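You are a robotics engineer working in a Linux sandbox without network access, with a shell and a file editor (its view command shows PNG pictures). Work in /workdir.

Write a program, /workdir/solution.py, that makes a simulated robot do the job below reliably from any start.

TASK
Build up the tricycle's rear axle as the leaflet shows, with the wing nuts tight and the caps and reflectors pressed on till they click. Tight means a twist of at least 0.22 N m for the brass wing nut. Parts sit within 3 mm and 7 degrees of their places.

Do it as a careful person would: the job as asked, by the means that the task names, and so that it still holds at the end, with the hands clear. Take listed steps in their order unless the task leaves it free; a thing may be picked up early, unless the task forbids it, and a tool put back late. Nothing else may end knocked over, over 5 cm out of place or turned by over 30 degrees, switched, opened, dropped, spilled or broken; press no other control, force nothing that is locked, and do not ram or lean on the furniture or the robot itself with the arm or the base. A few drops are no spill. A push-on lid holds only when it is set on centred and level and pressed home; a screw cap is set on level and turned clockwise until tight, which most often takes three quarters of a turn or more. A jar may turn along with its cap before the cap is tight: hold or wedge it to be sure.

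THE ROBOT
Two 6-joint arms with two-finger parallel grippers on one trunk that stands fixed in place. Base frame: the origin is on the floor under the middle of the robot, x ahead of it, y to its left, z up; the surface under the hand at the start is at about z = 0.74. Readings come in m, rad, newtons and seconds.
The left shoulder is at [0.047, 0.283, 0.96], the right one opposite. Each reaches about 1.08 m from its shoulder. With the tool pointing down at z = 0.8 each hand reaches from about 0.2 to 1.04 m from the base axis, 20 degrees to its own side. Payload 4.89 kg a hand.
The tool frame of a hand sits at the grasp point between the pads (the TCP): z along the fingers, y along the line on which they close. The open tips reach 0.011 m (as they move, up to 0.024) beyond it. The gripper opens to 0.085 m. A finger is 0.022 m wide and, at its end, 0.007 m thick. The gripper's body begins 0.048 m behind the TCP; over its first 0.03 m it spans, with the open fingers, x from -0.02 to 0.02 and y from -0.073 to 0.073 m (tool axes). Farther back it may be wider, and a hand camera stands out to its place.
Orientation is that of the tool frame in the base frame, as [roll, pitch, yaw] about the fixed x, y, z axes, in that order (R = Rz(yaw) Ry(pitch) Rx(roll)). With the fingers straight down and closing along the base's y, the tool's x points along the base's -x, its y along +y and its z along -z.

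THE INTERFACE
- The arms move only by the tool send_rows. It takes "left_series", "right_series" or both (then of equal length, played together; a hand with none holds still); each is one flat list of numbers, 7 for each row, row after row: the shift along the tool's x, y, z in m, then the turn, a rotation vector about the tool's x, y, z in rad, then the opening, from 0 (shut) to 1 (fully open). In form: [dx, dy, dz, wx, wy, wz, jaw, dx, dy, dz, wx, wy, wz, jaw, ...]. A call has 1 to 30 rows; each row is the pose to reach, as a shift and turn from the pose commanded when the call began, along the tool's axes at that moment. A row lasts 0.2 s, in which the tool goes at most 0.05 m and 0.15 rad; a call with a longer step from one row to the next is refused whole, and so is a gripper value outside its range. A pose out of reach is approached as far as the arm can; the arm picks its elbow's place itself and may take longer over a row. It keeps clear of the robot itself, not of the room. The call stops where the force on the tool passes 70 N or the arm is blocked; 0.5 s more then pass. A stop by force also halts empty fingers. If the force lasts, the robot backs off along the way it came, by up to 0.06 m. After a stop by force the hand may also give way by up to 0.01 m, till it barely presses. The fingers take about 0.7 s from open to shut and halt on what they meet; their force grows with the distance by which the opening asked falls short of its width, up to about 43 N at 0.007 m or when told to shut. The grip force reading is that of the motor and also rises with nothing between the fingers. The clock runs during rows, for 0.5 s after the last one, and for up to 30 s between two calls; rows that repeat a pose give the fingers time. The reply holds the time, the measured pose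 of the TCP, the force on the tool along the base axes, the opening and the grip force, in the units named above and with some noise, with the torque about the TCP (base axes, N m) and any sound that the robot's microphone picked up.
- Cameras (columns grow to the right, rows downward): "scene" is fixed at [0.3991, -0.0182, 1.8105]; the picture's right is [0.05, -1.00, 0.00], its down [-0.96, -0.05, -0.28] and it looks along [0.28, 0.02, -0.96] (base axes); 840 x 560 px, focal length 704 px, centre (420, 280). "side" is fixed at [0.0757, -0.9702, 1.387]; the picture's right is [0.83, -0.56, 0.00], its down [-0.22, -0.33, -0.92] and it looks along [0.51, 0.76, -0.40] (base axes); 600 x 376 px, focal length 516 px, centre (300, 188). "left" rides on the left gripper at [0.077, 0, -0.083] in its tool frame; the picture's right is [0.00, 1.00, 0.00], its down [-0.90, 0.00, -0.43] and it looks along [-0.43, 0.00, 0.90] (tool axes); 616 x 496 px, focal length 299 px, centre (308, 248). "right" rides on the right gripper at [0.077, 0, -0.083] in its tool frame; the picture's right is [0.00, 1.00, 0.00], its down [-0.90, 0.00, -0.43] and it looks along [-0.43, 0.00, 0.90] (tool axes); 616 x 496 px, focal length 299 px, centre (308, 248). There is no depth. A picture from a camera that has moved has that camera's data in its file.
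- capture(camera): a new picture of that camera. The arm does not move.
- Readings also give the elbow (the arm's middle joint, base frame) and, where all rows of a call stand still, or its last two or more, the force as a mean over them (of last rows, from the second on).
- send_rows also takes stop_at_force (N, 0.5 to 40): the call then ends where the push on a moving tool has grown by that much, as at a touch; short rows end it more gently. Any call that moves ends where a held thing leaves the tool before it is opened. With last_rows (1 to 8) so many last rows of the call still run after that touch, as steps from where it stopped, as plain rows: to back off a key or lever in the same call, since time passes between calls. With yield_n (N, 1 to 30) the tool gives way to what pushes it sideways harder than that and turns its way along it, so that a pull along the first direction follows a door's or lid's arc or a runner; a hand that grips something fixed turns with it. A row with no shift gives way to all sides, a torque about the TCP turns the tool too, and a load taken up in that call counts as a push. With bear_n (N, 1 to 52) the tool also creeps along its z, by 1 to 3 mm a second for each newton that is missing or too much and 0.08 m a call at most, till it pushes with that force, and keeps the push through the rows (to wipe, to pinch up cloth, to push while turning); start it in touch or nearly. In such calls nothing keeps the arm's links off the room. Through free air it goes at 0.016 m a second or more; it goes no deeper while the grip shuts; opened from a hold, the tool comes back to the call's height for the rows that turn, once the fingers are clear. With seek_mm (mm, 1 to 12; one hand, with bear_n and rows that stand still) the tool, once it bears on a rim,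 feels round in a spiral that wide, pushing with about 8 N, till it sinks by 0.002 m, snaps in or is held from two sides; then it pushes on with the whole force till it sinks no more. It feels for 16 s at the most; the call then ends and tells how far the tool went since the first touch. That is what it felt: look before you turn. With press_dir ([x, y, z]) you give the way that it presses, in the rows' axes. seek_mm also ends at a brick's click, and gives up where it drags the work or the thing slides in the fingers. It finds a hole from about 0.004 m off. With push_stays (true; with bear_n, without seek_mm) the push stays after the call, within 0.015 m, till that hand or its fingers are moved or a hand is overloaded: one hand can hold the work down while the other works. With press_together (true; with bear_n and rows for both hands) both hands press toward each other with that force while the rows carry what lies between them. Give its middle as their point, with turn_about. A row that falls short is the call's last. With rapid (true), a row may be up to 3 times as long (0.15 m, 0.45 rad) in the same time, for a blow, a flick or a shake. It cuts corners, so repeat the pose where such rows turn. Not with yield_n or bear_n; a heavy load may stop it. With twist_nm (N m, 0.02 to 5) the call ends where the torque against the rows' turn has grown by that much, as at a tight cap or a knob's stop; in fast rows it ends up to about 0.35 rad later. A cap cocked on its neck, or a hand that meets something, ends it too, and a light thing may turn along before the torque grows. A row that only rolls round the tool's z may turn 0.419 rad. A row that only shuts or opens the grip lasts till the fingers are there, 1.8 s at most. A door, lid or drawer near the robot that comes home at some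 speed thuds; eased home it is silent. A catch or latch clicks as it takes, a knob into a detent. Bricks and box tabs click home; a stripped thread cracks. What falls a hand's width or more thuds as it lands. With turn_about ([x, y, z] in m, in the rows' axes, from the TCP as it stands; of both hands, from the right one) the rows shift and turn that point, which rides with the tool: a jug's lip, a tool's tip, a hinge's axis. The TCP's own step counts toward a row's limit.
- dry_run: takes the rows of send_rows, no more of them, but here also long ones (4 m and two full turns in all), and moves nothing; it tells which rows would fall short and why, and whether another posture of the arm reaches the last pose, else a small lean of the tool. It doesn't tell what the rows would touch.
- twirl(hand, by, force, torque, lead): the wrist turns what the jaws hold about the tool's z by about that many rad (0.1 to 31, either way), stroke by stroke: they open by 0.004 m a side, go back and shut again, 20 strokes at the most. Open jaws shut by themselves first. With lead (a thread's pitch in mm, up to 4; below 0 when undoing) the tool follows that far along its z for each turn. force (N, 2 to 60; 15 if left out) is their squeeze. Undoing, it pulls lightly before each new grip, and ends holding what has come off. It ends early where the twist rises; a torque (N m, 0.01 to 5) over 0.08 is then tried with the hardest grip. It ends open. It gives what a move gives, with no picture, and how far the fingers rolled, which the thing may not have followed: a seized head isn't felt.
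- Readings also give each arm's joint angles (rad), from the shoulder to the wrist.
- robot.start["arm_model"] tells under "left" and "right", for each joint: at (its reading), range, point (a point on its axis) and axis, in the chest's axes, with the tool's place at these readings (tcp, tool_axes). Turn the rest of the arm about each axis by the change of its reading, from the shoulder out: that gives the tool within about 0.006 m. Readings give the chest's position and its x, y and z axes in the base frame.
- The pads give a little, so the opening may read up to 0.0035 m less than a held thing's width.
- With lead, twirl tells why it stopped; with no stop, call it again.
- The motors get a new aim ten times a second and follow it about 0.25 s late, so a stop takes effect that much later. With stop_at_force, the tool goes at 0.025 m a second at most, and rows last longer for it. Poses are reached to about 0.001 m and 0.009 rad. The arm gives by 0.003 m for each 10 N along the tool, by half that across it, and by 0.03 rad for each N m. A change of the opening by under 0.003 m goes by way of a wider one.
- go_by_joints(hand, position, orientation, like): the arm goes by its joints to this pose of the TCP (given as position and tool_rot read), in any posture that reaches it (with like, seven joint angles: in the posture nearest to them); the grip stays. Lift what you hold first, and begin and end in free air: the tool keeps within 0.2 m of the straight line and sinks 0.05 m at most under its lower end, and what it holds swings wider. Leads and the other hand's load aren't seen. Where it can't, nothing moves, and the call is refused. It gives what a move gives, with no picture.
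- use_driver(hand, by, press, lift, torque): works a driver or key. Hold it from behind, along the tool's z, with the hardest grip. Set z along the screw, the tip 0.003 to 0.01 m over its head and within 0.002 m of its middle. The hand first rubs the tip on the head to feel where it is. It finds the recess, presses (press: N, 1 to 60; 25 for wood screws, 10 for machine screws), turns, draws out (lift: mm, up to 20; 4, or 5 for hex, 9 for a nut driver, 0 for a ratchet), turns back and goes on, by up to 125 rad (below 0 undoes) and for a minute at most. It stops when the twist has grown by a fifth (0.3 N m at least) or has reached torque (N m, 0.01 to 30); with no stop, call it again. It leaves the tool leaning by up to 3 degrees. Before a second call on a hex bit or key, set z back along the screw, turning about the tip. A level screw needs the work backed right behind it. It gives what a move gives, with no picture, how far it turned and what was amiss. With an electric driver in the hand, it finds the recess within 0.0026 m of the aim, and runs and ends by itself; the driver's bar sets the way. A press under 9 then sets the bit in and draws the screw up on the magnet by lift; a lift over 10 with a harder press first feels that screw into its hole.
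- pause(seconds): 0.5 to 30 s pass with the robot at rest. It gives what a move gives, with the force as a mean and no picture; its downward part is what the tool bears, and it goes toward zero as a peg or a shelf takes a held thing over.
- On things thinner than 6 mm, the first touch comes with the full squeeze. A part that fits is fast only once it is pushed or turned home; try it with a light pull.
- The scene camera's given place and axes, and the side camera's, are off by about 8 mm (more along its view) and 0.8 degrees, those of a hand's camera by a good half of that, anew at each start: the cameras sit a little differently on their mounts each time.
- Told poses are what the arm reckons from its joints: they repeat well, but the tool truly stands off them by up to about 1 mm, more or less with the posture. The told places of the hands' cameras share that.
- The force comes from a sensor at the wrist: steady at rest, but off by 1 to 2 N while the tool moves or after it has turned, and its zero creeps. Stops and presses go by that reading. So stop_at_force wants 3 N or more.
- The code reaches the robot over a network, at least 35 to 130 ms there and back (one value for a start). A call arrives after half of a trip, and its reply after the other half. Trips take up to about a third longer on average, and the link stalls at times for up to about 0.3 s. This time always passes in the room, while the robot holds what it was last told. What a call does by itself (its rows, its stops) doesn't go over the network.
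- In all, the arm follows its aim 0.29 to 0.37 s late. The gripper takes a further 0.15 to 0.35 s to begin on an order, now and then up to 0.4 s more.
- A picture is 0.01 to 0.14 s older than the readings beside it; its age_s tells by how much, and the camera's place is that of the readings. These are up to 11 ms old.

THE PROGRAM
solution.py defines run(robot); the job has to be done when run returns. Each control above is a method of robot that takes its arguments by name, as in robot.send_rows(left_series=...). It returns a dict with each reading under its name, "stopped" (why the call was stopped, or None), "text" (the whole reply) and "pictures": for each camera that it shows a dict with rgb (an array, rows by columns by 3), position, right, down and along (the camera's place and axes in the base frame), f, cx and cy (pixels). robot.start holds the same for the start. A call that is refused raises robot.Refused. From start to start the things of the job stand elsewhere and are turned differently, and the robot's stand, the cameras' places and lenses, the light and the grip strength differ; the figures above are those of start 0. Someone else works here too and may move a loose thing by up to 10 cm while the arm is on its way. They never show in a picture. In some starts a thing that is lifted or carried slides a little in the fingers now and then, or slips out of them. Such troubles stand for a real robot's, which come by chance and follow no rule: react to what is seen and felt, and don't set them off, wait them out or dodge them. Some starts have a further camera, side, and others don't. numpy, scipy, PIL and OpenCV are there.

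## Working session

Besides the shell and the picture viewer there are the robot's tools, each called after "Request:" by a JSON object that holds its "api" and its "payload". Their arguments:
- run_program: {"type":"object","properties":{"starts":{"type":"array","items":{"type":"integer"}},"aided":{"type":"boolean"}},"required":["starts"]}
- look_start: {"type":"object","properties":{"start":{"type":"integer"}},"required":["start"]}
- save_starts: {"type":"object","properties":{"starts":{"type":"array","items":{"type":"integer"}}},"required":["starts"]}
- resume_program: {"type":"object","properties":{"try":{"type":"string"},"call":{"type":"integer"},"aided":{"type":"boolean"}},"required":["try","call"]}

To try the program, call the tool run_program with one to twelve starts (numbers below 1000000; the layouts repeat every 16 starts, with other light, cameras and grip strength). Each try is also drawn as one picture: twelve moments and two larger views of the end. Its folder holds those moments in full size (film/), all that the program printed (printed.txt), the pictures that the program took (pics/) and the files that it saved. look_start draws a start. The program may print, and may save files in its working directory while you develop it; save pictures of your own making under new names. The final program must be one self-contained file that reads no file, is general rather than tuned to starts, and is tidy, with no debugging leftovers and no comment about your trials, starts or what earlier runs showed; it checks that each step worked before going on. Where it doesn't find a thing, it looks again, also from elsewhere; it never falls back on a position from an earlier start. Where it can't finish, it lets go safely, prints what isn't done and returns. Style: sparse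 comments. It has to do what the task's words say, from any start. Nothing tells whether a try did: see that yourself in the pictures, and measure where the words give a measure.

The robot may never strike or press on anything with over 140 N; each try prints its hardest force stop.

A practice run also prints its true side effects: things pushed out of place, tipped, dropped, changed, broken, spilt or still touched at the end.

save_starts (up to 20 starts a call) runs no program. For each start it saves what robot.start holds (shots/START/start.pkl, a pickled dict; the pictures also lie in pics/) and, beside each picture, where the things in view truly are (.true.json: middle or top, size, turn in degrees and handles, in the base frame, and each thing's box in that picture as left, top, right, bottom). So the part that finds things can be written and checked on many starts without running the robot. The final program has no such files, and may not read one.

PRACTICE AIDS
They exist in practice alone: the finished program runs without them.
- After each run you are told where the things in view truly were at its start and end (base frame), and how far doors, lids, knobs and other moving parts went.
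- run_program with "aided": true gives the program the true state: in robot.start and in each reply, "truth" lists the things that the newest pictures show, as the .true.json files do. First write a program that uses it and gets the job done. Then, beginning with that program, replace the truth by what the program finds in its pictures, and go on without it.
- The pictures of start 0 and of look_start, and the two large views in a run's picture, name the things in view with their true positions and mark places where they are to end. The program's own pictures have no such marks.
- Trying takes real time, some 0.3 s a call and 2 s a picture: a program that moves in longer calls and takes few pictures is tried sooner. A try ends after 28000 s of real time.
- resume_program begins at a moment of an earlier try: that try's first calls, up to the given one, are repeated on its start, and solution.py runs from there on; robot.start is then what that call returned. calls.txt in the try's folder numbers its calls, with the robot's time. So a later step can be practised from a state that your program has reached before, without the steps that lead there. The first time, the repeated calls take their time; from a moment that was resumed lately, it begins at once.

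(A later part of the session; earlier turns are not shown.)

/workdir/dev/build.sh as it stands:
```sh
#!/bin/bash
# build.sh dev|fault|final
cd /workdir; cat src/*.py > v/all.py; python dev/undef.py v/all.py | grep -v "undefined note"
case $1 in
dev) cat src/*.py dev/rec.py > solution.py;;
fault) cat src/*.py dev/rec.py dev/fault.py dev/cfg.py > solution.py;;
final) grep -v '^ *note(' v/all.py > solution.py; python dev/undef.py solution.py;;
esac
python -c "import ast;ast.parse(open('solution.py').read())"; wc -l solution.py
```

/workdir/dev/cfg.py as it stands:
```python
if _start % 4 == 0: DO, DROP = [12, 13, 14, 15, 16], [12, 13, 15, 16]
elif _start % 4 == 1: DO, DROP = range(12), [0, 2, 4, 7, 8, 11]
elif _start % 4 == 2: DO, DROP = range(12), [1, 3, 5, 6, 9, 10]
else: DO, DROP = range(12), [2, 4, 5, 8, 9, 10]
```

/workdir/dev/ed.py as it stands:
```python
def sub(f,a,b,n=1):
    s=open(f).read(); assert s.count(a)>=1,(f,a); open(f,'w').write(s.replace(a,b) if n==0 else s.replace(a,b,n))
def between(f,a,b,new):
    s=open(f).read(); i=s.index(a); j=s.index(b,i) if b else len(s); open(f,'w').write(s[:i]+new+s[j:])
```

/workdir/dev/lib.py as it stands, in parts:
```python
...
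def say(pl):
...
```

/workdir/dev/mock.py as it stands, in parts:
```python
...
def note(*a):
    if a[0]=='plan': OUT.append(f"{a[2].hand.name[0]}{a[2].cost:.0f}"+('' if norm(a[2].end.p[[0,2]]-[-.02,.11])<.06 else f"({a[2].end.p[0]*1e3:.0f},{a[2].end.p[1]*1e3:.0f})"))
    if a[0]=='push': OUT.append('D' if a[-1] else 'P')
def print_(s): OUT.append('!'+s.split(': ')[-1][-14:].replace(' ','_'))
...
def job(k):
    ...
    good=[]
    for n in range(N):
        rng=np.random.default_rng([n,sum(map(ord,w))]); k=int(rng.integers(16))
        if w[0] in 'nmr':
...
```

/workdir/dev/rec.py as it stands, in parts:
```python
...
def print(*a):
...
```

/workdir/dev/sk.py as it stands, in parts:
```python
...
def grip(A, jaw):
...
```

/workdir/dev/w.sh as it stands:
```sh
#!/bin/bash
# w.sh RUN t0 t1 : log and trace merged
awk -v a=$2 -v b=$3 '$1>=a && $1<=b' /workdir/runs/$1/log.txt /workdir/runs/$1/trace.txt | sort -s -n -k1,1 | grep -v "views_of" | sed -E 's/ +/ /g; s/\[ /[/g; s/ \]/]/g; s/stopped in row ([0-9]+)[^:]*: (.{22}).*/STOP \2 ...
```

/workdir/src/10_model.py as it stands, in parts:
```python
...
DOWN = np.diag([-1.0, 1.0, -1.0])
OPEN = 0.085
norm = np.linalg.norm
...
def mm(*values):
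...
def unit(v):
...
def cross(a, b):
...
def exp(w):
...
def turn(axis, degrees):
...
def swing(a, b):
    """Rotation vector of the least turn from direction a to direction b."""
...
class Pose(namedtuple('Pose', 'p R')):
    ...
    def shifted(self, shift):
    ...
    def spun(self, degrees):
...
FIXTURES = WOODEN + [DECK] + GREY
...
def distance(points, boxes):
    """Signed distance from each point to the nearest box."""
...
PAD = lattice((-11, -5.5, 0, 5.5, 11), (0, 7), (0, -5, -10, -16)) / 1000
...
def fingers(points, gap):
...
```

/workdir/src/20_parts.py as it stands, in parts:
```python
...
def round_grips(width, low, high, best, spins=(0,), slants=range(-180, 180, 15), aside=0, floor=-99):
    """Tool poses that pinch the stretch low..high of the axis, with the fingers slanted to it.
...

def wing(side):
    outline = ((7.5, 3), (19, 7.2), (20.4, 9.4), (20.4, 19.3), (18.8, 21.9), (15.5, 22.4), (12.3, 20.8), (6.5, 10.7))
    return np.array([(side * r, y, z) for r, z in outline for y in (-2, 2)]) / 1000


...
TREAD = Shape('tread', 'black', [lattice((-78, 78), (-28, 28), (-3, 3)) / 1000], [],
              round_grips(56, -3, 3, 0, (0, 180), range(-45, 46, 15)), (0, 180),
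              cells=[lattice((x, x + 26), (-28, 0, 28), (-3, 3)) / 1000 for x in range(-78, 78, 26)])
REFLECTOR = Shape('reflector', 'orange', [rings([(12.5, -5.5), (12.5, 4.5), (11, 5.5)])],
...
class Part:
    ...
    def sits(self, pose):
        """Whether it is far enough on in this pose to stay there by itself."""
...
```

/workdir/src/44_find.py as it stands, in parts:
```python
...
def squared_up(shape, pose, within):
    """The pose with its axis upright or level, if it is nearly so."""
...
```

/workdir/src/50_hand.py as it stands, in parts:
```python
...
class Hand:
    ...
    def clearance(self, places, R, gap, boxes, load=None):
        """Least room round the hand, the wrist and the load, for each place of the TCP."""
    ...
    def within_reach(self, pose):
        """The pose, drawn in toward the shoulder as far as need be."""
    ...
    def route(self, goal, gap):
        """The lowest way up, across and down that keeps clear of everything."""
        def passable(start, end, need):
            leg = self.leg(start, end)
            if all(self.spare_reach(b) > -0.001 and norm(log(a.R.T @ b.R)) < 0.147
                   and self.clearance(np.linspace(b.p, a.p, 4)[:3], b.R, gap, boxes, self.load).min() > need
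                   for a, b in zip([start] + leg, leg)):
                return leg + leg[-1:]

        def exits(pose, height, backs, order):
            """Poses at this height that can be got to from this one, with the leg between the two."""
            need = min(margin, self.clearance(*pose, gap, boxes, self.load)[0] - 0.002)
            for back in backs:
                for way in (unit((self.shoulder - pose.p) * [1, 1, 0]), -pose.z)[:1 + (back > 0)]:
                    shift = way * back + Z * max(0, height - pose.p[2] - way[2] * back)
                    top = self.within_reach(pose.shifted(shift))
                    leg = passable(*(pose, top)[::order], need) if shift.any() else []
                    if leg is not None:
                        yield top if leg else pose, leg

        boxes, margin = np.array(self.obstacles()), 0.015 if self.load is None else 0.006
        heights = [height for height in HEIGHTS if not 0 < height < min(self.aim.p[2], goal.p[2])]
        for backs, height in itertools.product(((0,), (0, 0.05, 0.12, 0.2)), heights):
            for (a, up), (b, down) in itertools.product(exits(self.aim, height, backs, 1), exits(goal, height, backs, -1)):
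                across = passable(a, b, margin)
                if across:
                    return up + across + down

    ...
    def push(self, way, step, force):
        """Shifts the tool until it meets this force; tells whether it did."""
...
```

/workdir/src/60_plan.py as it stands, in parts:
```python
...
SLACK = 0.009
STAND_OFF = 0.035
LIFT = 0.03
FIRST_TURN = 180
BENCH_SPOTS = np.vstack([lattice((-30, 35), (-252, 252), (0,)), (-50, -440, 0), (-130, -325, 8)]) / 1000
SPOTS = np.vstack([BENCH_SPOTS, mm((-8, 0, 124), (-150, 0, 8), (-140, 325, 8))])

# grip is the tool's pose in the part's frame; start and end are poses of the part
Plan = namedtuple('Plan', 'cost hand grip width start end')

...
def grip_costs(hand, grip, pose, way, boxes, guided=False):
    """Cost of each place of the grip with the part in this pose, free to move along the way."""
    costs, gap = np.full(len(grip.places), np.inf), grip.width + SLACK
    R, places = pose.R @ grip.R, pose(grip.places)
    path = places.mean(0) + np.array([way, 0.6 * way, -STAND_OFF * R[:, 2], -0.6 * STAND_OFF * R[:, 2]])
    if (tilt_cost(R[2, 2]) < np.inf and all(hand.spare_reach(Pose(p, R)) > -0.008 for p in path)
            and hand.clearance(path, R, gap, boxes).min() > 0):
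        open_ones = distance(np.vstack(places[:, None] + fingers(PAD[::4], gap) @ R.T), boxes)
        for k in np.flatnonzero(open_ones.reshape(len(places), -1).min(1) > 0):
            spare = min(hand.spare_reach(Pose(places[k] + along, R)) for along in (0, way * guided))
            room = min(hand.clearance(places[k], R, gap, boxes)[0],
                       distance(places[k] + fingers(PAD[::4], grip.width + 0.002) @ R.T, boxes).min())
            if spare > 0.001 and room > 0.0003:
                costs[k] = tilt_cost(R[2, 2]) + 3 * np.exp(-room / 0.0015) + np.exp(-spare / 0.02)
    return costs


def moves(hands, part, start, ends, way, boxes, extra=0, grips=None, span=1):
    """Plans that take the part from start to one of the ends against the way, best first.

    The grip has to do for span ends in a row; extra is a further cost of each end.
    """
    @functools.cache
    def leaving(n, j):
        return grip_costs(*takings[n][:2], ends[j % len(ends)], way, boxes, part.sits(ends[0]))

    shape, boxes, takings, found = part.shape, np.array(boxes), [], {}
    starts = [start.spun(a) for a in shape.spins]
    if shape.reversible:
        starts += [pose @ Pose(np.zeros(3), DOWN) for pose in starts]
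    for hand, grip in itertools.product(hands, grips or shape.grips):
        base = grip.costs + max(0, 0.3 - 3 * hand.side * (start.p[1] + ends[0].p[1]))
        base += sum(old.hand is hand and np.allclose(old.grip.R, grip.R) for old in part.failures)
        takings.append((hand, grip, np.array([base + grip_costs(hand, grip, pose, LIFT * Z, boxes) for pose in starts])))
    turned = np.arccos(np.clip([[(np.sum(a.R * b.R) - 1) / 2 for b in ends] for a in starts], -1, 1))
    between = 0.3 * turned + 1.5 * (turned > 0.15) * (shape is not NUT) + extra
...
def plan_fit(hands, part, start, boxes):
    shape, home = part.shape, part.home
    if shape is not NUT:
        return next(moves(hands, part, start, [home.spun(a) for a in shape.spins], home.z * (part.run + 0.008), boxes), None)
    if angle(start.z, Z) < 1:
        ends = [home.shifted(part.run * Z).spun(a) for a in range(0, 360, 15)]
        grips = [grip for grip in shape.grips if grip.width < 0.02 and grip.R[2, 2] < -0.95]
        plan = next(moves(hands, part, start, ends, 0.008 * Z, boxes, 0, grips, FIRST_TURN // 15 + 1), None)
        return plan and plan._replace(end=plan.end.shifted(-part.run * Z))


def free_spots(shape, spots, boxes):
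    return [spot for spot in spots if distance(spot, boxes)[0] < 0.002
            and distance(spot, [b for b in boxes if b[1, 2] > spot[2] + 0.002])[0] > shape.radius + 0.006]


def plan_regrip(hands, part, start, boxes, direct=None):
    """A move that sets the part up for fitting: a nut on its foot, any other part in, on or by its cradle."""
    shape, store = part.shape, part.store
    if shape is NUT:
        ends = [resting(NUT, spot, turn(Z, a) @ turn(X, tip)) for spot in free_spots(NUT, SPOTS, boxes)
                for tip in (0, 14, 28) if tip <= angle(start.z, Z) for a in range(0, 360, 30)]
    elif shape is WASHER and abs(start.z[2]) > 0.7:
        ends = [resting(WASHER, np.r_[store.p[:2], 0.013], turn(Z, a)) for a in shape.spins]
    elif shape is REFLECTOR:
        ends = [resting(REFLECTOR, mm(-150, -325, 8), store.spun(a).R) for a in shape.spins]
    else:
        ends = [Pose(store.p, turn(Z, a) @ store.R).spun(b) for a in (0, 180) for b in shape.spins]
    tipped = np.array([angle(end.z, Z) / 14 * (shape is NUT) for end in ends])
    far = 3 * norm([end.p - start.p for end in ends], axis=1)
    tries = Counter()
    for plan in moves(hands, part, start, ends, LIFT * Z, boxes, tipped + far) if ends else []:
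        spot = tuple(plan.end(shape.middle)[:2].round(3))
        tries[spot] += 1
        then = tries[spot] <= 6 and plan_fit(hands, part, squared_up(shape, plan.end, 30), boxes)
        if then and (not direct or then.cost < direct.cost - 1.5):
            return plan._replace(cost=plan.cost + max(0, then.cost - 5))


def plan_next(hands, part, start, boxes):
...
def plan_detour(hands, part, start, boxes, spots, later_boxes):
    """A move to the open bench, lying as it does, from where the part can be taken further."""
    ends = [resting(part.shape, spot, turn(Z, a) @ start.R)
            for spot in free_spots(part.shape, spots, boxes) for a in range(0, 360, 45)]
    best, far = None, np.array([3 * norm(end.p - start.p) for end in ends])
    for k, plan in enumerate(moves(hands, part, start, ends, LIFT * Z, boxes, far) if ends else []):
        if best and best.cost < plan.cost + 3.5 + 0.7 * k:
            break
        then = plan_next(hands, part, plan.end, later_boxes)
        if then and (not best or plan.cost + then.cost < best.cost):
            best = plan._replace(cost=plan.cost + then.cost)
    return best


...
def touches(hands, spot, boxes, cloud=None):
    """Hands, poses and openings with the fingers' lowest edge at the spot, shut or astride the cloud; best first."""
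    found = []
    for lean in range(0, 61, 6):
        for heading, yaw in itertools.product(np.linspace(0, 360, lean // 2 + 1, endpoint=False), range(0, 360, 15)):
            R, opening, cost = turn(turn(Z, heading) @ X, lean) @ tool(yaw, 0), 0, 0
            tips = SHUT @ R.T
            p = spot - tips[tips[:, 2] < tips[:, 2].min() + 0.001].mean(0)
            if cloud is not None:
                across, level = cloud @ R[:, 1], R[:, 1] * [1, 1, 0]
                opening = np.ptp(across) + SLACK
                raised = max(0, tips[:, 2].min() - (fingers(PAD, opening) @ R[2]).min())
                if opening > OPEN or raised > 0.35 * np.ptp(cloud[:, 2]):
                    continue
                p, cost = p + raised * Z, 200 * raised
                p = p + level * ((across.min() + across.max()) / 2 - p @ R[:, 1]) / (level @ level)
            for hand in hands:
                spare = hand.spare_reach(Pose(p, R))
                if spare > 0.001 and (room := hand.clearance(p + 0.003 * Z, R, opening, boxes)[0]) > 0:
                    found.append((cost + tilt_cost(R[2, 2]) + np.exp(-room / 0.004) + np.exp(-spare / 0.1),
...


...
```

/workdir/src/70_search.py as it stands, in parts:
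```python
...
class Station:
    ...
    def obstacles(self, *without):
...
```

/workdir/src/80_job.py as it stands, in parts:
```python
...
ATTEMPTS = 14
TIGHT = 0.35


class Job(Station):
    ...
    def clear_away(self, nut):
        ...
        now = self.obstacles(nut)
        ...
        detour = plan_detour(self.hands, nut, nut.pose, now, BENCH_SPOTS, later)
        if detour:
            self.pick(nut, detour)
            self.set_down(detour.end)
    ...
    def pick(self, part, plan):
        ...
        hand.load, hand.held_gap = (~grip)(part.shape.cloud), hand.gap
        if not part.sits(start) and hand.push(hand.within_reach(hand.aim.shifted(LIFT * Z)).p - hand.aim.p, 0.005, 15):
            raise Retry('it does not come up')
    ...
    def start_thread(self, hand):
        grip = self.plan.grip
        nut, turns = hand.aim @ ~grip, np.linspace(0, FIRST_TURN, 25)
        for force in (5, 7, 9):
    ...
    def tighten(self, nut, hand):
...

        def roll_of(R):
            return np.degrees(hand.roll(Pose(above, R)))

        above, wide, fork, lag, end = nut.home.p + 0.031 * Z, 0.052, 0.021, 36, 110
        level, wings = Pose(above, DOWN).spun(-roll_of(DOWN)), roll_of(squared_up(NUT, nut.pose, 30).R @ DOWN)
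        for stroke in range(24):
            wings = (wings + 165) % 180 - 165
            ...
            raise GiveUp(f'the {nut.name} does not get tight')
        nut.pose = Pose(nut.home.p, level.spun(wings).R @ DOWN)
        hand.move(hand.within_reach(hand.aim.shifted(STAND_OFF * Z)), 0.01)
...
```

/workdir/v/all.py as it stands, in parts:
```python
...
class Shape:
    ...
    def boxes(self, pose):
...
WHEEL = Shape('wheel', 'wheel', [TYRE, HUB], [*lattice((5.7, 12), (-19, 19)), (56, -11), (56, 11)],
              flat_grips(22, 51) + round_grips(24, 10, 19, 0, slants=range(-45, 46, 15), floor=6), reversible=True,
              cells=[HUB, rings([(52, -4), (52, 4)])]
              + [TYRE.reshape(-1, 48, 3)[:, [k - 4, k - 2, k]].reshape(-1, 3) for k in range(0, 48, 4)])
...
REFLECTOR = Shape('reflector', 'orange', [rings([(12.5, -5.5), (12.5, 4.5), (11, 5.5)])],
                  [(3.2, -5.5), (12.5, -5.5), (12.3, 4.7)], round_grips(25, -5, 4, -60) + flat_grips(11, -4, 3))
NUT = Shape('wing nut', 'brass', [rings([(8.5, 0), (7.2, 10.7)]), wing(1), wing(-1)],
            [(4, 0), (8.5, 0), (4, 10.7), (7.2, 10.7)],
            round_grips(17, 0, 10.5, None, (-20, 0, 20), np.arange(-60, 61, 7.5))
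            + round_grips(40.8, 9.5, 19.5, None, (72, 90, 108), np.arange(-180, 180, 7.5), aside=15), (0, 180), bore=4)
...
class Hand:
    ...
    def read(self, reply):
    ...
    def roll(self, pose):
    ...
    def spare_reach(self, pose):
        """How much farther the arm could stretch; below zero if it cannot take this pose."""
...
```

```bash
cd /workdir && python - <<'E'
exec(open('/workdir/dev/ed.py').read())
f='/workdir/src/60_plan.py'
sub(f,"FIRST_TURN = 180\n","FIRST_TURNS = 180, 120, 75\n")
sub(f,"""# grip is the tool's pose in the part's frame; start and end are poses of the part
Plan = namedtuple('Plan', 'cost hand grip width start end')""","""# grip: the tool's pose in the part's frame; start, end: poses of the part; twist: a nut's first turn
Plan = namedtuple('Plan', 'cost hand grip width start end twist', defaults=[0])""")
between(f,"        plan = next(moves(hands, part, start, ends, 0.008 * Z","def free_spots(",'''        for twist in FIRST_TURNS:
            for plan in moves(hands, part, start, ends, 0.008 * Z, boxes, 0, grips, twist // 15 + 1):
                return plan._replace(end=plan.end.shifted(-part.run * Z), twist=twist)


''')
f='/workdir/src/80_job.py'
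sub(f,"np.linspace(0, FIRST_TURN, 25)","np.arange(0, self.plan.twist + 1, 7.5)")
sub(f,"""        level, wings = Pose(above, DOWN).spun(-roll_of(DOWN)), roll_of(squared_up(NUT, nut.pose, 30).R @ DOWN)
""","""        for lean in range(0, 13, 2):
            R = turn(unit(cross(Z, hand.shoulder - above)), lean) @ DOWN
            level = Pose(above - (0.016 - lean / 6000) * Z - 0.016 * R[:, 2], R).spun(-roll_of(R))
            if hand.spare_reach(level) > LEAST:
                break
        wings = roll_of(squared_up(NUT, nut.pose, 30).R @ DOWN)
""")
sub(f,"nut.pose = Pose(nut.home.p, level.spun(wings).R @ DOWN)","nut.pose = Pose(nut.home.p, exp(swing(level.z, -Z)) @ level.spun(wings).R @ DOWN)")
sub(f,"TIGHT = 0.35\n","TIGHT = 0.35\nLEAST = 0.005\n")
open('/workdir/dev/cfg.py','w').write('''DO, DROP = [12, 13, 14], []
_fit = Job.fit
def _fit_as(self, part, hand):
    global LEAST
    if part.shape is NUT:
        k = (_start // 16) % 2 * 2 + self.parts.index(part) - 13
        self.plan = self.plan._replace(twist=(120, 75, 45, 22.5)[k])
        LEAST = hand.spare_reach(Pose(part.home.p + .031 * Z, DOWN)) + (.02, .03, .04, .1)[k]
    _fit(self, part, hand)
Job.fit = _fit_as
''')
E
dev/build.sh fault
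cat > dev/k8.py <<'E'
exec(open('/workdir/dev/mock.py').read().split("if __name__")[0])
J=job(3); H=J.hands
for nut in J.parts[13:15]:
    later = FIXTURES + [b + [[-0.008], [0.008]] if part.shape is WHEEL else b for part in J.parts if part is not nut for b in part.shape.boxes(part.pose if part.shape in (NUT, REFLECTOR) else part.home)]
    t=time.time(); print(say(plan_next(H,nut,nut.pose,later)),time.time()-t,flush=True)
    for s in SPOTS:
        t=time.time(); P=Pose(s,np.eye(3)); a=plan_fit(H,nut,P,later); print(s*1e3,a and (round(a.cost,1),a.twist),round(time.time()-t,1),flush=True)
    t=time.time(); d=plan_detour(H,nut,nut.pose,J.obstacles(nut),BENCH_SPOTS,later); print(say(d),d and d.end.p,time.time()-t,flush=True)
E
DX=1 timeout 400 python dev/k8.py
```

```text
unknown attrs {'stop', '_replace', 'Refused', 'send_rows', 'x', 'capture'}
unused {'__init__', '__matmul__', '__invert__', '__call__'}
1729 solution.py
NONE 0.4400138854980469
[ -30. -252.    0.] (np.float64(5.9), 180) 0.5
[-30. 252.   0.] (np.float64(4.0), 180) 0.7
[  35. -252.    0.] None 0.2
[ 35. 252.   0.] (np.float64(4.1), 180) 0.8
[ -50. -440.    0.] None 0.5
[-130. -325.    8.] (np.float64(5.4), 180) 1.3
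[ -8.   0. 124.] (np.float64(3.5), 180) 0.6
[-150.    0.    8.] (np.float64(3.2), 180) 0.6
[-140.  325.    8.] (np.float64(3.1), 180) 0.5
4.8 right w41 slant 15 off [ 3.75 -0.   28.16] z [ 0.25 -0.07 -0.97]  turn 0 spare 105 109 [-0.03 -0.25  0.  ] 6.393118858337402
NONE 0.38288450241088867
[ -30. -252.    0.] (np.float64(6.1), 120) 1.0
[-30. 252.   0.] (np.float64(4.0), 120) 2.0
[  35. -252.    0.] None 0.2
[ 35. 252.   0.] (np.float64(4.9), 120) 2.7
[ -50. -440.    0.] None 1.1
[-130. -325.    8.] (np.float64(5.6), 120) 3.8
[ -8.   0. 124.] (np.float64(4.5), 120) 3.9
[-150.    0.    8.] (np.float64(4.5), 120) 5.6
[-140.  325.    8.] (np.float64(4.0), 120) 5.1
5.0 right w41 slant -38 off [-8.83 -0.   29.15] z [ 0.61 -0.02 -0.79]  turn 0 spare 135 182 [-0.03 -0.25  0.  ] 12.191430568695068
```

Request:
{"api": "run_program", "payload": {"starts": [139,155], "aided": true}}

```text
start 139: the program ran to its end; ended at 434 s after 175 calls; force stops 0; side effects: none; picture: runs/023_start139/film.png
truly, at the start (base frame, m): axle spacer middle [0.643, 0.13, 0.757], turned 0.0 degrees; axle washer middle [0.643, 0.18, 0.763], turned 0.0 degrees; axle washer middle [0.643, 0.22, 0.763], turned 0.0 degrees; repainted wheel middle [0.85, 0.44, 0.82], turned 0.0 degrees; linch pin middle [0.7, -0.185, 0.772], turned -90.0 degrees; axle spacer middle [0.643, 0.05, 0.757], turned 0.0 degrees; axle washer middle [0.643, 0.0, 0.763], turned 0.0 degrees; axle washer middle [0.643, -0.04, 0.763], turned 0.0 degrees; repainted wheel middle [0.85, -0.26, 0.82], turned 0.0 degrees; linch pin middle [0.7, -0.285, 0.772], turned -90.0 degrees; rubber tread middle [0.66, 0.415, 0.764], turned -90.0 degrees; axle cap middle [0.643, 0.269, 0.762], turned 0.0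 degrees; tail reflector middle [0.642, -0.18, 0.761], turned -90.0 degrees; brass wing nut middle [0.818, -0.335, 0.751], turned -60.0 degrees; axle cap middle [0.643, -0.09, 0.762], turned 0.0 degrees; tail reflector middle [0.642, -0.29, 0.761], turned -90.0 degrees
truly, at the end (base frame, m): axle spacer middle [0.643, 0.13, 0.757], turned 0.0 degrees; axle washer middle [0.643, 0.18, 0.763], turned 0.0 degrees; axle washer middle [0.643, 0.22, 0.763], turned 0.0 degrees; repainted wheel middle [0.85, 0.44, 0.82], turned 0.0 degrees; linch pin middle [0.7, -0.185, 0.772], turned -90.0 degrees; axle spacer middle [0.643, 0.05, 0.757], turned 0.0 degrees; axle washer middle [0.643, 0.0, 0.763], turned 0.0 degrees; axle washer middle [0.643, -0.04, 0.763], turned 0.0 degrees; repainted wheel middle [0.85, -0.26, 0.82], turned 0.0 degrees; linch pin middle [0.7, -0.285, 0.772], turned -90.0 degrees; rubber tread middle [0.798, 0.09, 0.861], turned -90.0 degrees; axle cap middle [0.643, 0.269, 0.762], turned 0.0 degrees; tail reflector middle [0.642, -0.18, 0.761], turned -90.0 degrees; brass wing nut middle [0.797, 0.148, 0.875], turned 14.0 degrees; axle cap middle [0.643, -0.09, 0.762], turned 0.0 degrees; tail reflector middle [0.642, -0.29, 0.761], turned -90.0 degrees
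The rear axle is built up.

start 155: the program ran to its end; ended at 440 s after 194 calls; force stops 0; side effects: none; picture: runs/023_start155/film.png
truly, at the start (base frame, m): axle spacer middle [0.643, 0.13, 0.757], turned 0.0 degrees; axle washer middle [0.643, 0.18, 0.763], turned 0.0 degrees; axle washer middle [0.643, 0.22, 0.763], turned 0.0 degrees; repainted wheel middle [0.85, 0.44, 0.82], turned 0.0 degrees; linch pin middle [0.7, -0.185, 0.772], turned -90.0 degrees; axle spacer middle [0.643, 0.05, 0.757], turned 0.0 degrees; axle washer middle [0.643, 0.0, 0.763], turned 0.0 degrees; axle washer middle [0.643, -0.04, 0.763], turned 0.0 degrees; repainted wheel middle [0.85, -0.26, 0.82], turned 0.0 degrees; linch pin middle [0.7, -0.285, 0.772], turned -90.0 degrees; rubber tread middle [0.66, 0.415, 0.764], turned -90.0 degrees; axle cap middle [0.643, 0.269, 0.762], turned 0.0 degrees; tail reflector middle [0.642, -0.18, 0.761], turned -90.0 degrees; brass wing nut middle [0.818, -0.335, 0.751], turned -60.0 degrees; axle cap middle [0.643, -0.09, 0.762], turned 0.0 degrees; tail reflector middle [0.642, -0.29, 0.761], turned -90.0 degrees
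truly, at the end (base frame, m): axle spacer middle [0.643, 0.13, 0.757], turned 0.0 degrees; axle washer middle [0.643, 0.18, 0.763], turned 0.0 degrees; axle washer middle [0.643, 0.22, 0.763], turned 0.0 degrees; repainted wheel middle [0.85, 0.44, 0.82], turned 0.0 degrees; linch pin middle [0.7, -0.185, 0.772], turned -90.0 degrees; axle spacer middle [0.643, 0.05, 0.757], turned 0.0 degrees; axle washer middle [0.643, 0.0, 0.763], turned 0.0 degrees; axle washer middle [0.643, -0.04, 0.763], turned 0.0 degrees; repainted wheel middle [0.85, -0.26, 0.82], turned 0.0 degrees; linch pin middle [0.7, -0.285, 0.772], turned -90.0 degrees; rubber tread middle [0.797, 0.089, 0.861], turned -90.0 degrees; axle cap middle [0.643, 0.269, 0.762], turned 0.0 degrees; tail reflector middle [0.642, -0.18, 0.761], turned -90.0 degrees; brass wing nut middle [0.797, 0.032, 0.875], turned 60.0 degrees; axle cap middle [0.643, -0.09, 0.762], turned 0.0 degrees; tail reflector middle [0.642, -0.29, 0.761], turned -90.0 degrees
right wing nut: it is not where it was
The rear axle is built up.
```

```bash
cd /workdir && f(){ sed -E 's/ +/ /g; s/\[ /[/g; s/wing nut/N/' | cut -c1-110; }; for s in 139 155; do grep -E "stud|pull|stroke 1[0-9]|PRINT" runs/023_start$s/log.txt | f; done;  dev/w.sh 023_start155 400 420 | grep tighten | tail -6
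```

```text
 167.7 on stud [-3.6 57.4 131.1]
 174.6 pull True [-3.5 57.7 130.7]
 286.0 stroke 10 [-3. 23. 48.] -1 []
 309.5 on stud [-3.2 -58.5 131.1]
 315.3 pull True [-3.2 -58.5 130.9]
 427.7 stroke 10 [1. 27. 48.] -2 []
 433.8 PRINT The rear axle is built up.
 148.5 on stud [-2.7 57.7 130.3]
 153.4 pull True [-2.5 57.4 130.1]
 264.8 stroke 11 [-3. 38.] -5 []
 273.2 PRINT right N: it is not where it was
 318.0 on stud [-3.9 -58.6 131. ]
 321.5 pull True [-3.7 -58.4 130.9]
 434.5 stroke 11 [16. 39. 48. 58.] 10 []
 439.6 PRINT The rear axle is built up.
 402.4 right tighten<mount [-5.7 -59. 156.9] F[-0. -0.1 -0.3] gap 52.4 
 404.1 right set_opening<tighten [-6.2 -59.6 156.6] F[-0. -0.5 0.5] gap 21.7 
 410.4 right tighten<mount [-6.1 -59.2 156.8] F[8.9 0.9 -8.] gap 22.0 
 413.8 right tighten<mount [-5.8 -59.1 156.8] F[-0.2 0. -0.1] gap 52.1 
 415.6 right set_opening<tighten [-6.2 -59.4 156.7] F[-2.6 -1.5 -0.6] gap 21.1 
```

```bash
cd /workdir && python - <<'E'
exec(open('/workdir/dev/ed.py').read())
f='/workdir/src/60_plan.py'
sub(f,"FIRST_TURNS = 180, 120, 75\n","FIRST_TURN = 75\n")
sub(f,"""# grip: the tool's pose in the part's frame; start, end: poses of the part; twist: a nut's first turn
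Plan = namedtuple('Plan', 'cost hand grip width start end twist', defaults=[0])""","""# grip is the tool's pose in the part's frame; start and end are poses of the part
Plan = namedtuple('Plan', 'cost hand grip width start end')""")
between(f,"        for twist in FIRST_TURNS:","def free_spots(",'''        hands = [hand for hand in hands if fork_pose(hand, part)]
        for plan in moves(hands, part, start, ends, 0.008 * Z, boxes, 0, grips, FIRST_TURN // 15 + 1):
            return plan._replace(end=plan.end.shifted(-part.run * Z))


def fork_pose(hand, nut):
    """The tool's pose astride the fitted nut's wings, leaning no more than the arm's reach makes it."""
    for lean in range(0, 13, 2):
        R = turn(unit(cross(Z, hand.shoulder - nut.home.p)), lean) @ DOWN
        pose = Pose(nut.home.p + (0.015 + lean / 6000) * Z - 0.016 * R[:, 2], R)
        if hand.spare_reach(pose) > 0.008:
            return pose.spun(-np.degrees(hand.roll(pose)))


''')
sub(f,"""    shape, boxes, takings, found = part.shape, np.array(boxes), [], {}
""","""    if not hands or not ends:
        return
    shape, boxes, takings, found = part.shape, np.array(boxes), [], {}
""")
sub(f,"tipped + far) if ends else []:","tipped + far):")
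sub(f,"boxes, far) if ends else []):","boxes, far)):")
sub(f,"far = 3 * norm([end.p - start.p for end in ends], axis=1)","far = np.array([3 * norm(end.p - start.p) for end in ends])")
f='/workdir/src/80_job.py'
sub(f,"np.arange(0, self.plan.twist + 1, 7.5)","np.linspace(0, FIRST_TURN, 15)")
sub(f,"LEAST = 0.005\n","")
between(f,"        def roll_of(R):","        for stroke in range(24):",'''        def roll_of(R):
            return np.degrees(hand.roll(Pose(level.p, R)))

        level, wide, fork, lag, end = fork_pose(hand, nut), 0.052, 0.021, 36, 110
        wings = roll_of(squared_up(NUT, nut.pose, 30).R @ DOWN)
''')
E
export OMP_NUM_THREADS=1 OPENBLAS_NUM_THREADS=1
(DX=1 timeout 570 python dev/mock.py 8 n1 > v/o0.txt 2>&1 & timeout 570 python dev/mock.py 8 n0 > v/o1.txt 2>&1; python dev/k7.py | head -5;  wait); cat v/o0.txt v/o1.txt
```

```text
(0.901, 0.14) r6 l3 l0 r1 r0 l0 l1 r1 r4 l4 l1 r1 l4 N39/-133 l3 N3/-69 l4 r1 l2
(0.9, 0.09) r5 l4 l0 r1 r0 l0 l1 r1 r4 l5 l1 r1 l4 N26/-104 l3 N-16/-44 l4 r1 r2
(0.9, 0.04) r4 l4 l0 r0 r0 l0 l1 r1 r4 l5 l1 r1 l7 N10/-77 l4 N-37/-22 r4 r1 r1
(0.9, -0.01) r4 l4 l0 r0 r0 l0 l1 r1 r4 l6 l1 r1 l7 N-9/-52 l4 N-61/-1 r4 r1 r1
(0.9, -0.06) r4 l5 l1 r0 r0 l0 l1 r1 r4 l7 l1 r1 l8 N-30/-29 l4 N-87/17 r3 r1 r1
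 n1#0 1:19,-155/0;-32,-229/0 r12(-130,-325) | r3 r4
 n1#1 3:-82,-144/0;-33,-146/0 r4(-30,-252) l9(-130,-325) | r2(-150,0) l3 l6
 n1#2 5:54,-209/0;-76,-176/0 r5(35,-252) | r4 r4
 n1#3 7:175,-259/0;-178,-434/0 | r2(35,-252) r4 r3
 n1#4 9:-180,-428/0;-150,-220/83 r5(-130,-325) | l4 r7(-130,-320) r3
 n1#5 11:-194,-457/0;18,-425/0 | r4 r3
 n1#6 13:5,-160/0;-48,-125/0 r6(-130,-325) r7(-50,-440) | r4 r3
 n1#7 15:-143,-326/0;-41,-215/0 r5(-30,-252) | r4 r3
n1 
 n0#0 0:20,-188/0;-204,-14/0 | r2(35,-252) r4 r4
 n0#1 2:1,-426/0;178,-261/0 | r4 r6(35,-252) r3
 n0#2 4:-58,-128/0;-204,-301/120 r7(-30,-252) | l5 r9(-125,-322) r4
 n0#3 6:-32,-266/0;-98,-223/120 r13(-131,-335) | r4 r10(-155,3) r3
 n0#4 8:-18,-184/0;-75,-418/90 r5(-30,-252) | r4 r9(-55,-440) r3
 n0#5 10:153,-280/0;-204,-379/121 | r1(35,-252) r4 r10(-55,-443) r3
 n0#6 12:-112,-432/121;40,-452/0 r13(-131,-315) | r4 r10(-155,3) r3
 n0#7 14:-63,-197/0;-98,-143/0 | r1(-30,-252) l5 r2(-30,-252) r4
n0 Traceback (most recent call last):
  File "/workdir/dev/k7.py", line 10, in <module>
    print(O,' '.join(out),flush=True)
    ~~~~~^^^^^^^^^^^^^^^^^^^^^^^^^^^^
BrokenPipeError: [Errno 32] Broken pipe
Exception ignored on flushing sys.stdout:
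BrokenPipeError: [Errno 32] Broken pipe
```

```bash
cd /workdir && python - <<'E'
exec(open('/workdir/dev/ed.py').read())
f='/workdir/src/80_job.py'
sub(f,"""        if detour:
            self.pick(nut, detour)""","""        if detour and not (plan and plan.cost < plan_next(self.hands, nut, detour.end, later).cost + 1):
            self.pick(nut, detour)""")
E
export OMP_NUM_THREADS=1 OPENBLAS_NUM_THREADS=1
(timeout 3000 python dev/mock.py 12 0 1 4 5 10 11 12 15 16 m > v/o0.txt 2>&1 & timeout 3000 python dev/mock.py 12 6 7 8 9 > v/o1.txt 2>&1;  wait); cat v/o0.txt v/o1.txt
```

```text
Still running in the background as job /tmp/bash_jobs.1000/7333648596ac (pid 8310).
```

```bash
cd /workdir && cat v/o0.txt v/o1.txt
```

```text
 0#7 13:56,-85/90 FAIL:ot_get_at_it
0 r8 Dr3 Dr4 Dr3 r8 r6 r7 r8 r2>r4 r5>r3 Dr4
1 l6 l9 l3 l8 Dl6 Dl3 l8 l5 l3>l3 l3>l3 l7 Dl4
 4#8 10:-17,-206/9 r6 !s_no_clear_way r6 !s_no_clear_way r6 !s_no_clear_way r6 !s_no_clear_way r6 !s_no_clear_way r6 !s_no_clear_way r7 !s_no_clear_way r7 !s_no_clear_way r7 !s_no_clear_way
4 r6 r6 r6 r6 r5 r5 r6 r5 r6 r5 r6
 5#3 11:15,170/9 l7 !s_no_clear_way l6
5 l6 l6 l5 l6 l6 l6 l6 l5 l6 l6 l6
 10#10 13:-5,134/180 FAIL:ot_get_at_it
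10 l3 l9>l1 l7 l3 l2 Dl3 l3 l7 l8>l1 Dl8>l1 l7>l3
11 r9>r1 r7 r4 r4 r7 r9>r1 Dr8 r1 r3 r2 r2 r7
/workdir/src/10_model.py:195: RuntimeWarning: invalid value encountered in sqrt
  return np.sqrt(0.05715 ** 2 - (gap / 2 - 0.0047) ** 2) - 0.0328
 12#0 0:-44,116/0 FAIL:ot_get_at_it
 12#1 9:-6,154/0 P FAIL:ot_get_at_it
 12#2 14:-46,186/0 l10(-140,325) !s_no_clear_way D D D D D D D D D D D D D FAIL:_14_attempts
 12#4 3:-95,103/0 P P P P P P P P P P P P P P FAIL:_14_attempts
 12#5 5:-42,208/0 P P P P P P P P P P P P P P FAIL:_14_attempts
 12#6 0:-11,152/0 P FAIL:ot_get_at_it
 12#7 9:-47,206/0 P P P P P P P P P P P P P P FAIL:_14_attempts
 12#10 9:-7,136/0 FAIL:ot_get_at_it
12 l10>l4 l10>l4 l5 l9>l4
15 r16>r10>r1 r8 r8 r5 r4 r16>r10>r1 r7 r8 Dr4 r17r10>r1 Dr17>r10>r1 r10>r1
16 r10>r1 r4>r1 r10>r1 r17r10>r1 r11>r1 r10>r1 r4>r1 r5 Dr5 r3>r1 l4 r4
m r13>|r4r10>r3 |r4r7>r3 |r2>r4r9>r3 l16>|r4l9>l3 |r4r6>r3 |r2>r4r1>r3 |r4r3 |r2>r4r3 r9>|r4r4 r7>|l5r9>l3 r5>|r4r3 r11>|r3r5
 6#5 10:-53,135/0 l11(-157,130) !s_no_clear_way l6
 6#10 6:-8,93/90 FAIL:ot_get_at_it
6 l4 l9>l6 l9>l6 l9>l6 l9>l6 l5 l9>l6 l9>l6 l3>l1 l9>l6
 7#5 3:78,-117/90 FAIL:ot_get_at_it
7 r12>r6 r10>r6 r2 r9>r6 r2 r11>r6 r9>r6 r3>r1 r10>r6 r3 r9>r6
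 8#1 14:-137,-388/90 D D D D D D D D D D D D D D FAIL:_14_attempts
 8#3 7:-39,-208/90 D D D D D D D D D D D D D D FAIL:_14_attempts
 8#7 2:55,-126/90 FAIL:ot_get_at_it
8 r13>r3 DDr14>r3 Dr13>r3 r13>r3 r13>r3 r15 r13>r4 r14 Dr13>r3
 9#0 8:-85,137/90 D D D D D D D D D D D D D D FAIL:_14_attempts
 9#1 3:-2,126/90 FAIL:ot_get_at_it
 9#4 3:17,140/90 FAIL:ot_get_at_it
 9#5 11:-15,107/90 FAIL:ot_get_at_it
 9#6 14:-41,-31/90 FAIL:ot_get_at_it
 9#7 12:9,98/90 FAIL:ot_get_at_it
9 Dr14>l4 DDr14>l4 r13>l4 DDDr13>l4 r13>l4 r13>l4
```

```bash
cd /workdir && python - <<'E'
exec(open('/workdir/dev/ed.py').read())
f='/workdir/src/50_hand.py'
between(f,"        def exits(","        boxes, margin =",'''        def exits(pose, height, backs, order):
            """Poses at this height that can be got to from this one, with the way between the two."""
            need = min(margin, self.clearance(*pose, gap, boxes, self.load)[0] - 0.002)
            aside = np.sign(pose.p[1]) * Y
            for back in backs:
                for way in (unit((self.shoulder - pose.p) * [1, 1, 0]), -pose.z, aside)[:3 if back else 1]:
                    shift = way * back + Z * max(0, height - pose.p[2] - way[2] * back)
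                    stops = [pose] + [pose.shifted(way * back)] * (way is aside)
                    stops += [self.within_reach(pose.shifted(shift))] * bool(shift.any())
                    legs = [passable(a, b, need) for a, b in itertools.pairwise(stops[::order])]
                    if all(legs):
                        yield stops[-1], sum(legs, [])

''')
f='/workdir/src/20_parts.py'
sub(f,"""              round_grips(56, -3, 3, 0, (0, 180), range(-45, 46, 15)), (0, 180),
""","""              [spread(grip, mm(0, -30, 30, -60, 60)) for grip in round_grips(56, -3, 3, 0, (0, 180), range(-45, 46, 15))],
              (0, 180),""")
sub(f,"(0, 180),              cells=[","(0, 180), cells=[")
sub(f,"def wing(side):",'''def spread(grip, xs):
    """The same grip at several places along the part's x."""
    return grip._replace(places=np.vstack([grip.places + x * X for x in xs]),
                         costs=np.concatenate([grip.costs + 25 * abs(x) for x in xs]))


def wing(side):''')
f='/workdir/src/60_plan.py'
between(f,"    costs, gap = np.full(len(grip.places), np.inf)","def moves(",'''    costs, gap = np.full(len(grip.places), np.inf), grip.width + SLACK
    R, places = pose.R @ grip.R, pose(grip.places)
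    path = np.array([way, 0.6 * way, -STAND_OFF * R[:, 2], -0.6 * STAND_OFF * R[:, 2]])

    @functools.cache
    def approachable(k):
        return (all(hand.spare_reach(Pose(p, R)) > -0.008 for p in places[k] + path)
                and hand.clearance(places[k] + path, R, gap, boxes).min() > 0)
XX
''') if 0 else None
sub(f,"""                raised = max(0, tips[:, 2].min() - (fingers(PAD, opening) @ R[2]).min())""","""                raised = max(0, tips[:, 2].min() - (fingers(PAD, min(opening, OPEN)) @ R[2]).min())""")
f='/workdir/src/20_parts.py'
between(f,"def spread(","def wing(",'''def spread(grips, xs):
    """The same grips at several places along the part's x."""
    return [grip._replace(places=grip.places + x * X, costs=grip.costs + 25 * abs(x)) for grip in grips for x in xs]


''')
sub(f,"[spread(grip, mm(0, -30, 30, -60, 60)) for grip in round_grips(56, -3, 3, 0, (0, 180), range(-45, 46, 15))]","spread(round_grips(56, -3, 3, 0, slants=range(-45, 46, 15)), mm(0, -30, 30, -60, 60))")
f='/workdir/src/80_job.py'
sub(f,"""        if not part.sits(start) and hand.push(hand.within_reach(hand.aim.shifted(LIFT * Z)).p - hand.aim.p, 0.005, 15):""","""        lift = max(LIFT * Z, LIFT / 2 * Z, key=lambda up: min(0.003, distance(start(part.shape.cloud) + up, self.obstacles()).min()))
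        if not part.sits(start) and hand.push(hand.within_reach(hand.aim.shifted(lift)).p - hand.aim.p, 0.005, 15):""")
f='/workdir/dev/mock.py'
sub(f,"    for n in range(N):\n","    for n in map(int,os.environ['ONLY'].split()) if 'ONLY' in os.environ else range(N):\n")
sub(f,"    if a[0]=='push': OUT","    if a[0]=='push' and 'ONLY' in os.environ: sys.stdout.write(str(a[2:])+'\\n')\n    if a[0]=='push': OUT")
E
export OMP_NUM_THREADS=1 OPENBLAS_NUM_THREADS=1
(timeout 500 python dev/mock.py 12 12 4 5 > v/o0.txt 2>&1 & ONLY="1 3" timeout 200 python -u dev/mock.py 12 8 | grep -v "^ " | awk 'NR<5 || (NR>14 && NR<20)' > v/o1.txt 2>&1;  wait); cat v/o0.txt v/o1.txt
```

```text
 12#0 0:-44,116/0 l11(-140,325) !s_no_clear_way l5(-140,325) l4
 12#6 0:-11,152/0 l12(-140,325) !s_no_clear_way l8(-140,325) l4
 12#10 9:-7,136/0 l12(-140,325) !s_no_clear_way l8(-140,325) l4
12 Pl11>l4 l7>l4 l7 l10>l4 l11>l4 l11>l4 l7>l4 l4 l8>l4
4 r6 r6 r6 r6 r5 r5 r6 r5 r6 r6 r5 r6
5 l6 l6 l5 l7 l6 l6 l6 l6 l5 l6 l6 l6
('right', array([-141.51, -388.17,   33.63]), np.float64(5.9999999999999645), array([ -0., -70.,   0.]), np.float64(0.04997563138568816))
('right', array([-137.18, -458.81,   25.16]), np.float64(0.0), array([ -7.76, -28.98,   0.  ]), np.float64(0.047715452321785694))
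('right', array([-144.64, -487.58,   25.16]), np.float64(0.0), array([ 7.76, 28.98,  0.  ]), np.float64(0.05006997032208004))
('right', array([-137.18, -458.81,   25.16]), np.float64(0.0), array([ -7.76, -28.98,   0.  ]), np.float64(0.047715452321785694))
('right', array([ -39.06, -202.12,   26.92]), np.float64(11.999999999999988), array([ 40.  , -69.28,   0.  ]), np.float64(0.0498006513970747))
('right', array([  -1.41, -271.71,   25.86]), np.float64(5.9999999999999645), array([ 15.  , -25.98,   0.  ]), np.float64(0.05010791430013948))
('right', array([  15.94, -297.45,   25.89]), np.float64(5.9999999999999645), array([-15.  ,  25.98,   0.  ]), np.float64(0.0498006513970747))
('right', array([  -1.41, -271.71,   25.86]), np.float64(5.9999999999999645), array([ 15.  , -25.98,   0.  ]), np.float64(0.05010791430013947))
('right', array([  15.94, -297.45,   25.89]), np.float64(5.9999999999999645), array([-15.  ,  25.98,   0.  ]), np.float64(0.0498006513970747))
```

```bash
cd /workdir && ls && ls src dev && wc -l src/*.py && cat dev/build.sh && cat dev/cfg.py && cat dev/fault.py
```

```text
dev
pics
runs
shots
solution.py
src
src_v1
src_v2
start0
v
dev:
b2.py
b3.py
ba.py
base.py
build.sh
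c1.py
cfg.py
cs.py
e1.py
e10.py
e2.py
e3.py
e4.py
e5.py
e6.py
e7.py
e8.py
e9.py
ed.py
f1.py
fault.py
g1.py
g2.py
he6.npy
he8.npy
ih.py
k1.py
k2.py
k3.py
k4.py
k5.py
k6.py
k7.py
k8.py
l1.py
lg.py
lib.py
m1.py
m2.py
mc.py
mock.py
mont.py
n1.py
n2.py
n3.py
nuts.py
only.py
ov.py
ov2.py
p1.py
p2.py
p3.py
p4.py
p5.py
p6.py
rec.py
s1.py
s2.py
sh.py
sk.py
t1.py
tr.py
undef.py
w.sh
zoom.py

src:
10_model.py
20_parts.py
30_vision.py
40_fit.py
42_edges.py
44_find.py
50_hand.py
60_plan.py
70_search.py
80_job.py
  216 src/10_model.py
  122 src/20_parts.py
  158 src/30_vision.py
  102 src/40_fit.py
   57 src/42_edges.py
   83 src/44_find.py
  255 src/50_hand.py
  219 src/60_plan.py
  122 src/70_search.py
  323 src/80_job.py
 1657 total
#!/bin/bash
# build.sh dev|fault|final
cd /workdir; cat src/*.py > v/all.py; python dev/undef.py v/all.py | grep -v "undefined note"
case $1 in
dev) cat src/*.py dev/rec.py > solution.py;;
fault) cat src/*.py dev/rec.py dev/fault.py dev/cfg.py > solution.py;;
final) grep -v '^ *note(' v/all.py > solution.py; python dev/undef.py solution.py;;
esac
python -c "import ast;ast.parse(open('solution.py').read())"; wc -l solution.py
DO, DROP = [12, 13, 14], []
_fit = Job.fit
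def _fit_as(self, part, hand):
    global LEAST
    if part.shape is NUT:
        k = (_start // 16) % 2 * 2 + self.parts.index(part) - 13
        self.plan = self.plan._replace(twist=(120, 75, 45, 22.5)[k])
        LEAST = hand.spare_reach(Pose(part.home.p + .031 * Z, DOWN)) + (.02, .03, .04, .1)[k]
    _fit(self, part, hand)
Job.fit = _fit_as

import os
_start = int(os.getcwd().split('start')[1]); _rng = np.random.default_rng(_start); _dropped = {}
_persist, _pick = Job.persist, Job.pick
def _only(self, step, part):
    if self.parts.index(part) not in DO and step.__name__ == 'mount': return
    try:
        _persist(self, step, part)
    except (GiveUp, Retry) as e:
        print('FAILED', part.name, e); self.put_back(); part.skip = True
        if not part.pose: part.pose = Pose(mm(0, 2000, 0), DOWN)
Job.persist = _only

def _dropping(self, part, plan):
    _pick(self, part, plan)
    i = self.parts.index(part)
    if _dropped.get(i, 0) < DROP.count(i) and not part.sits(plan.start):
        _dropped[i] = _dropped.get(i, 0) + 1; h = plan.hand
        goal = plan.end @ plan.grip
        poses = h.route(h.within_reach(goal.shifted(part.home.z * (part.run + .014) if part.sits(plan.end) else LIFT * Z)), h.gap)
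        k = int(_rng.integers(0, min(10, len(poses) - 5))); poses = poses[:k + 5]
        h.load, load = None, h.load
        h.play(poses, [0] * k + [plan.width + .014] * 5); note('DROP', part.name, h.pose.p * 1e3)
        h.move(h.within_reach(h.aim.shifted(.04 * Z)), .045); h.load = load
        h.set_opening(0)
Job.pick = _dropping
```

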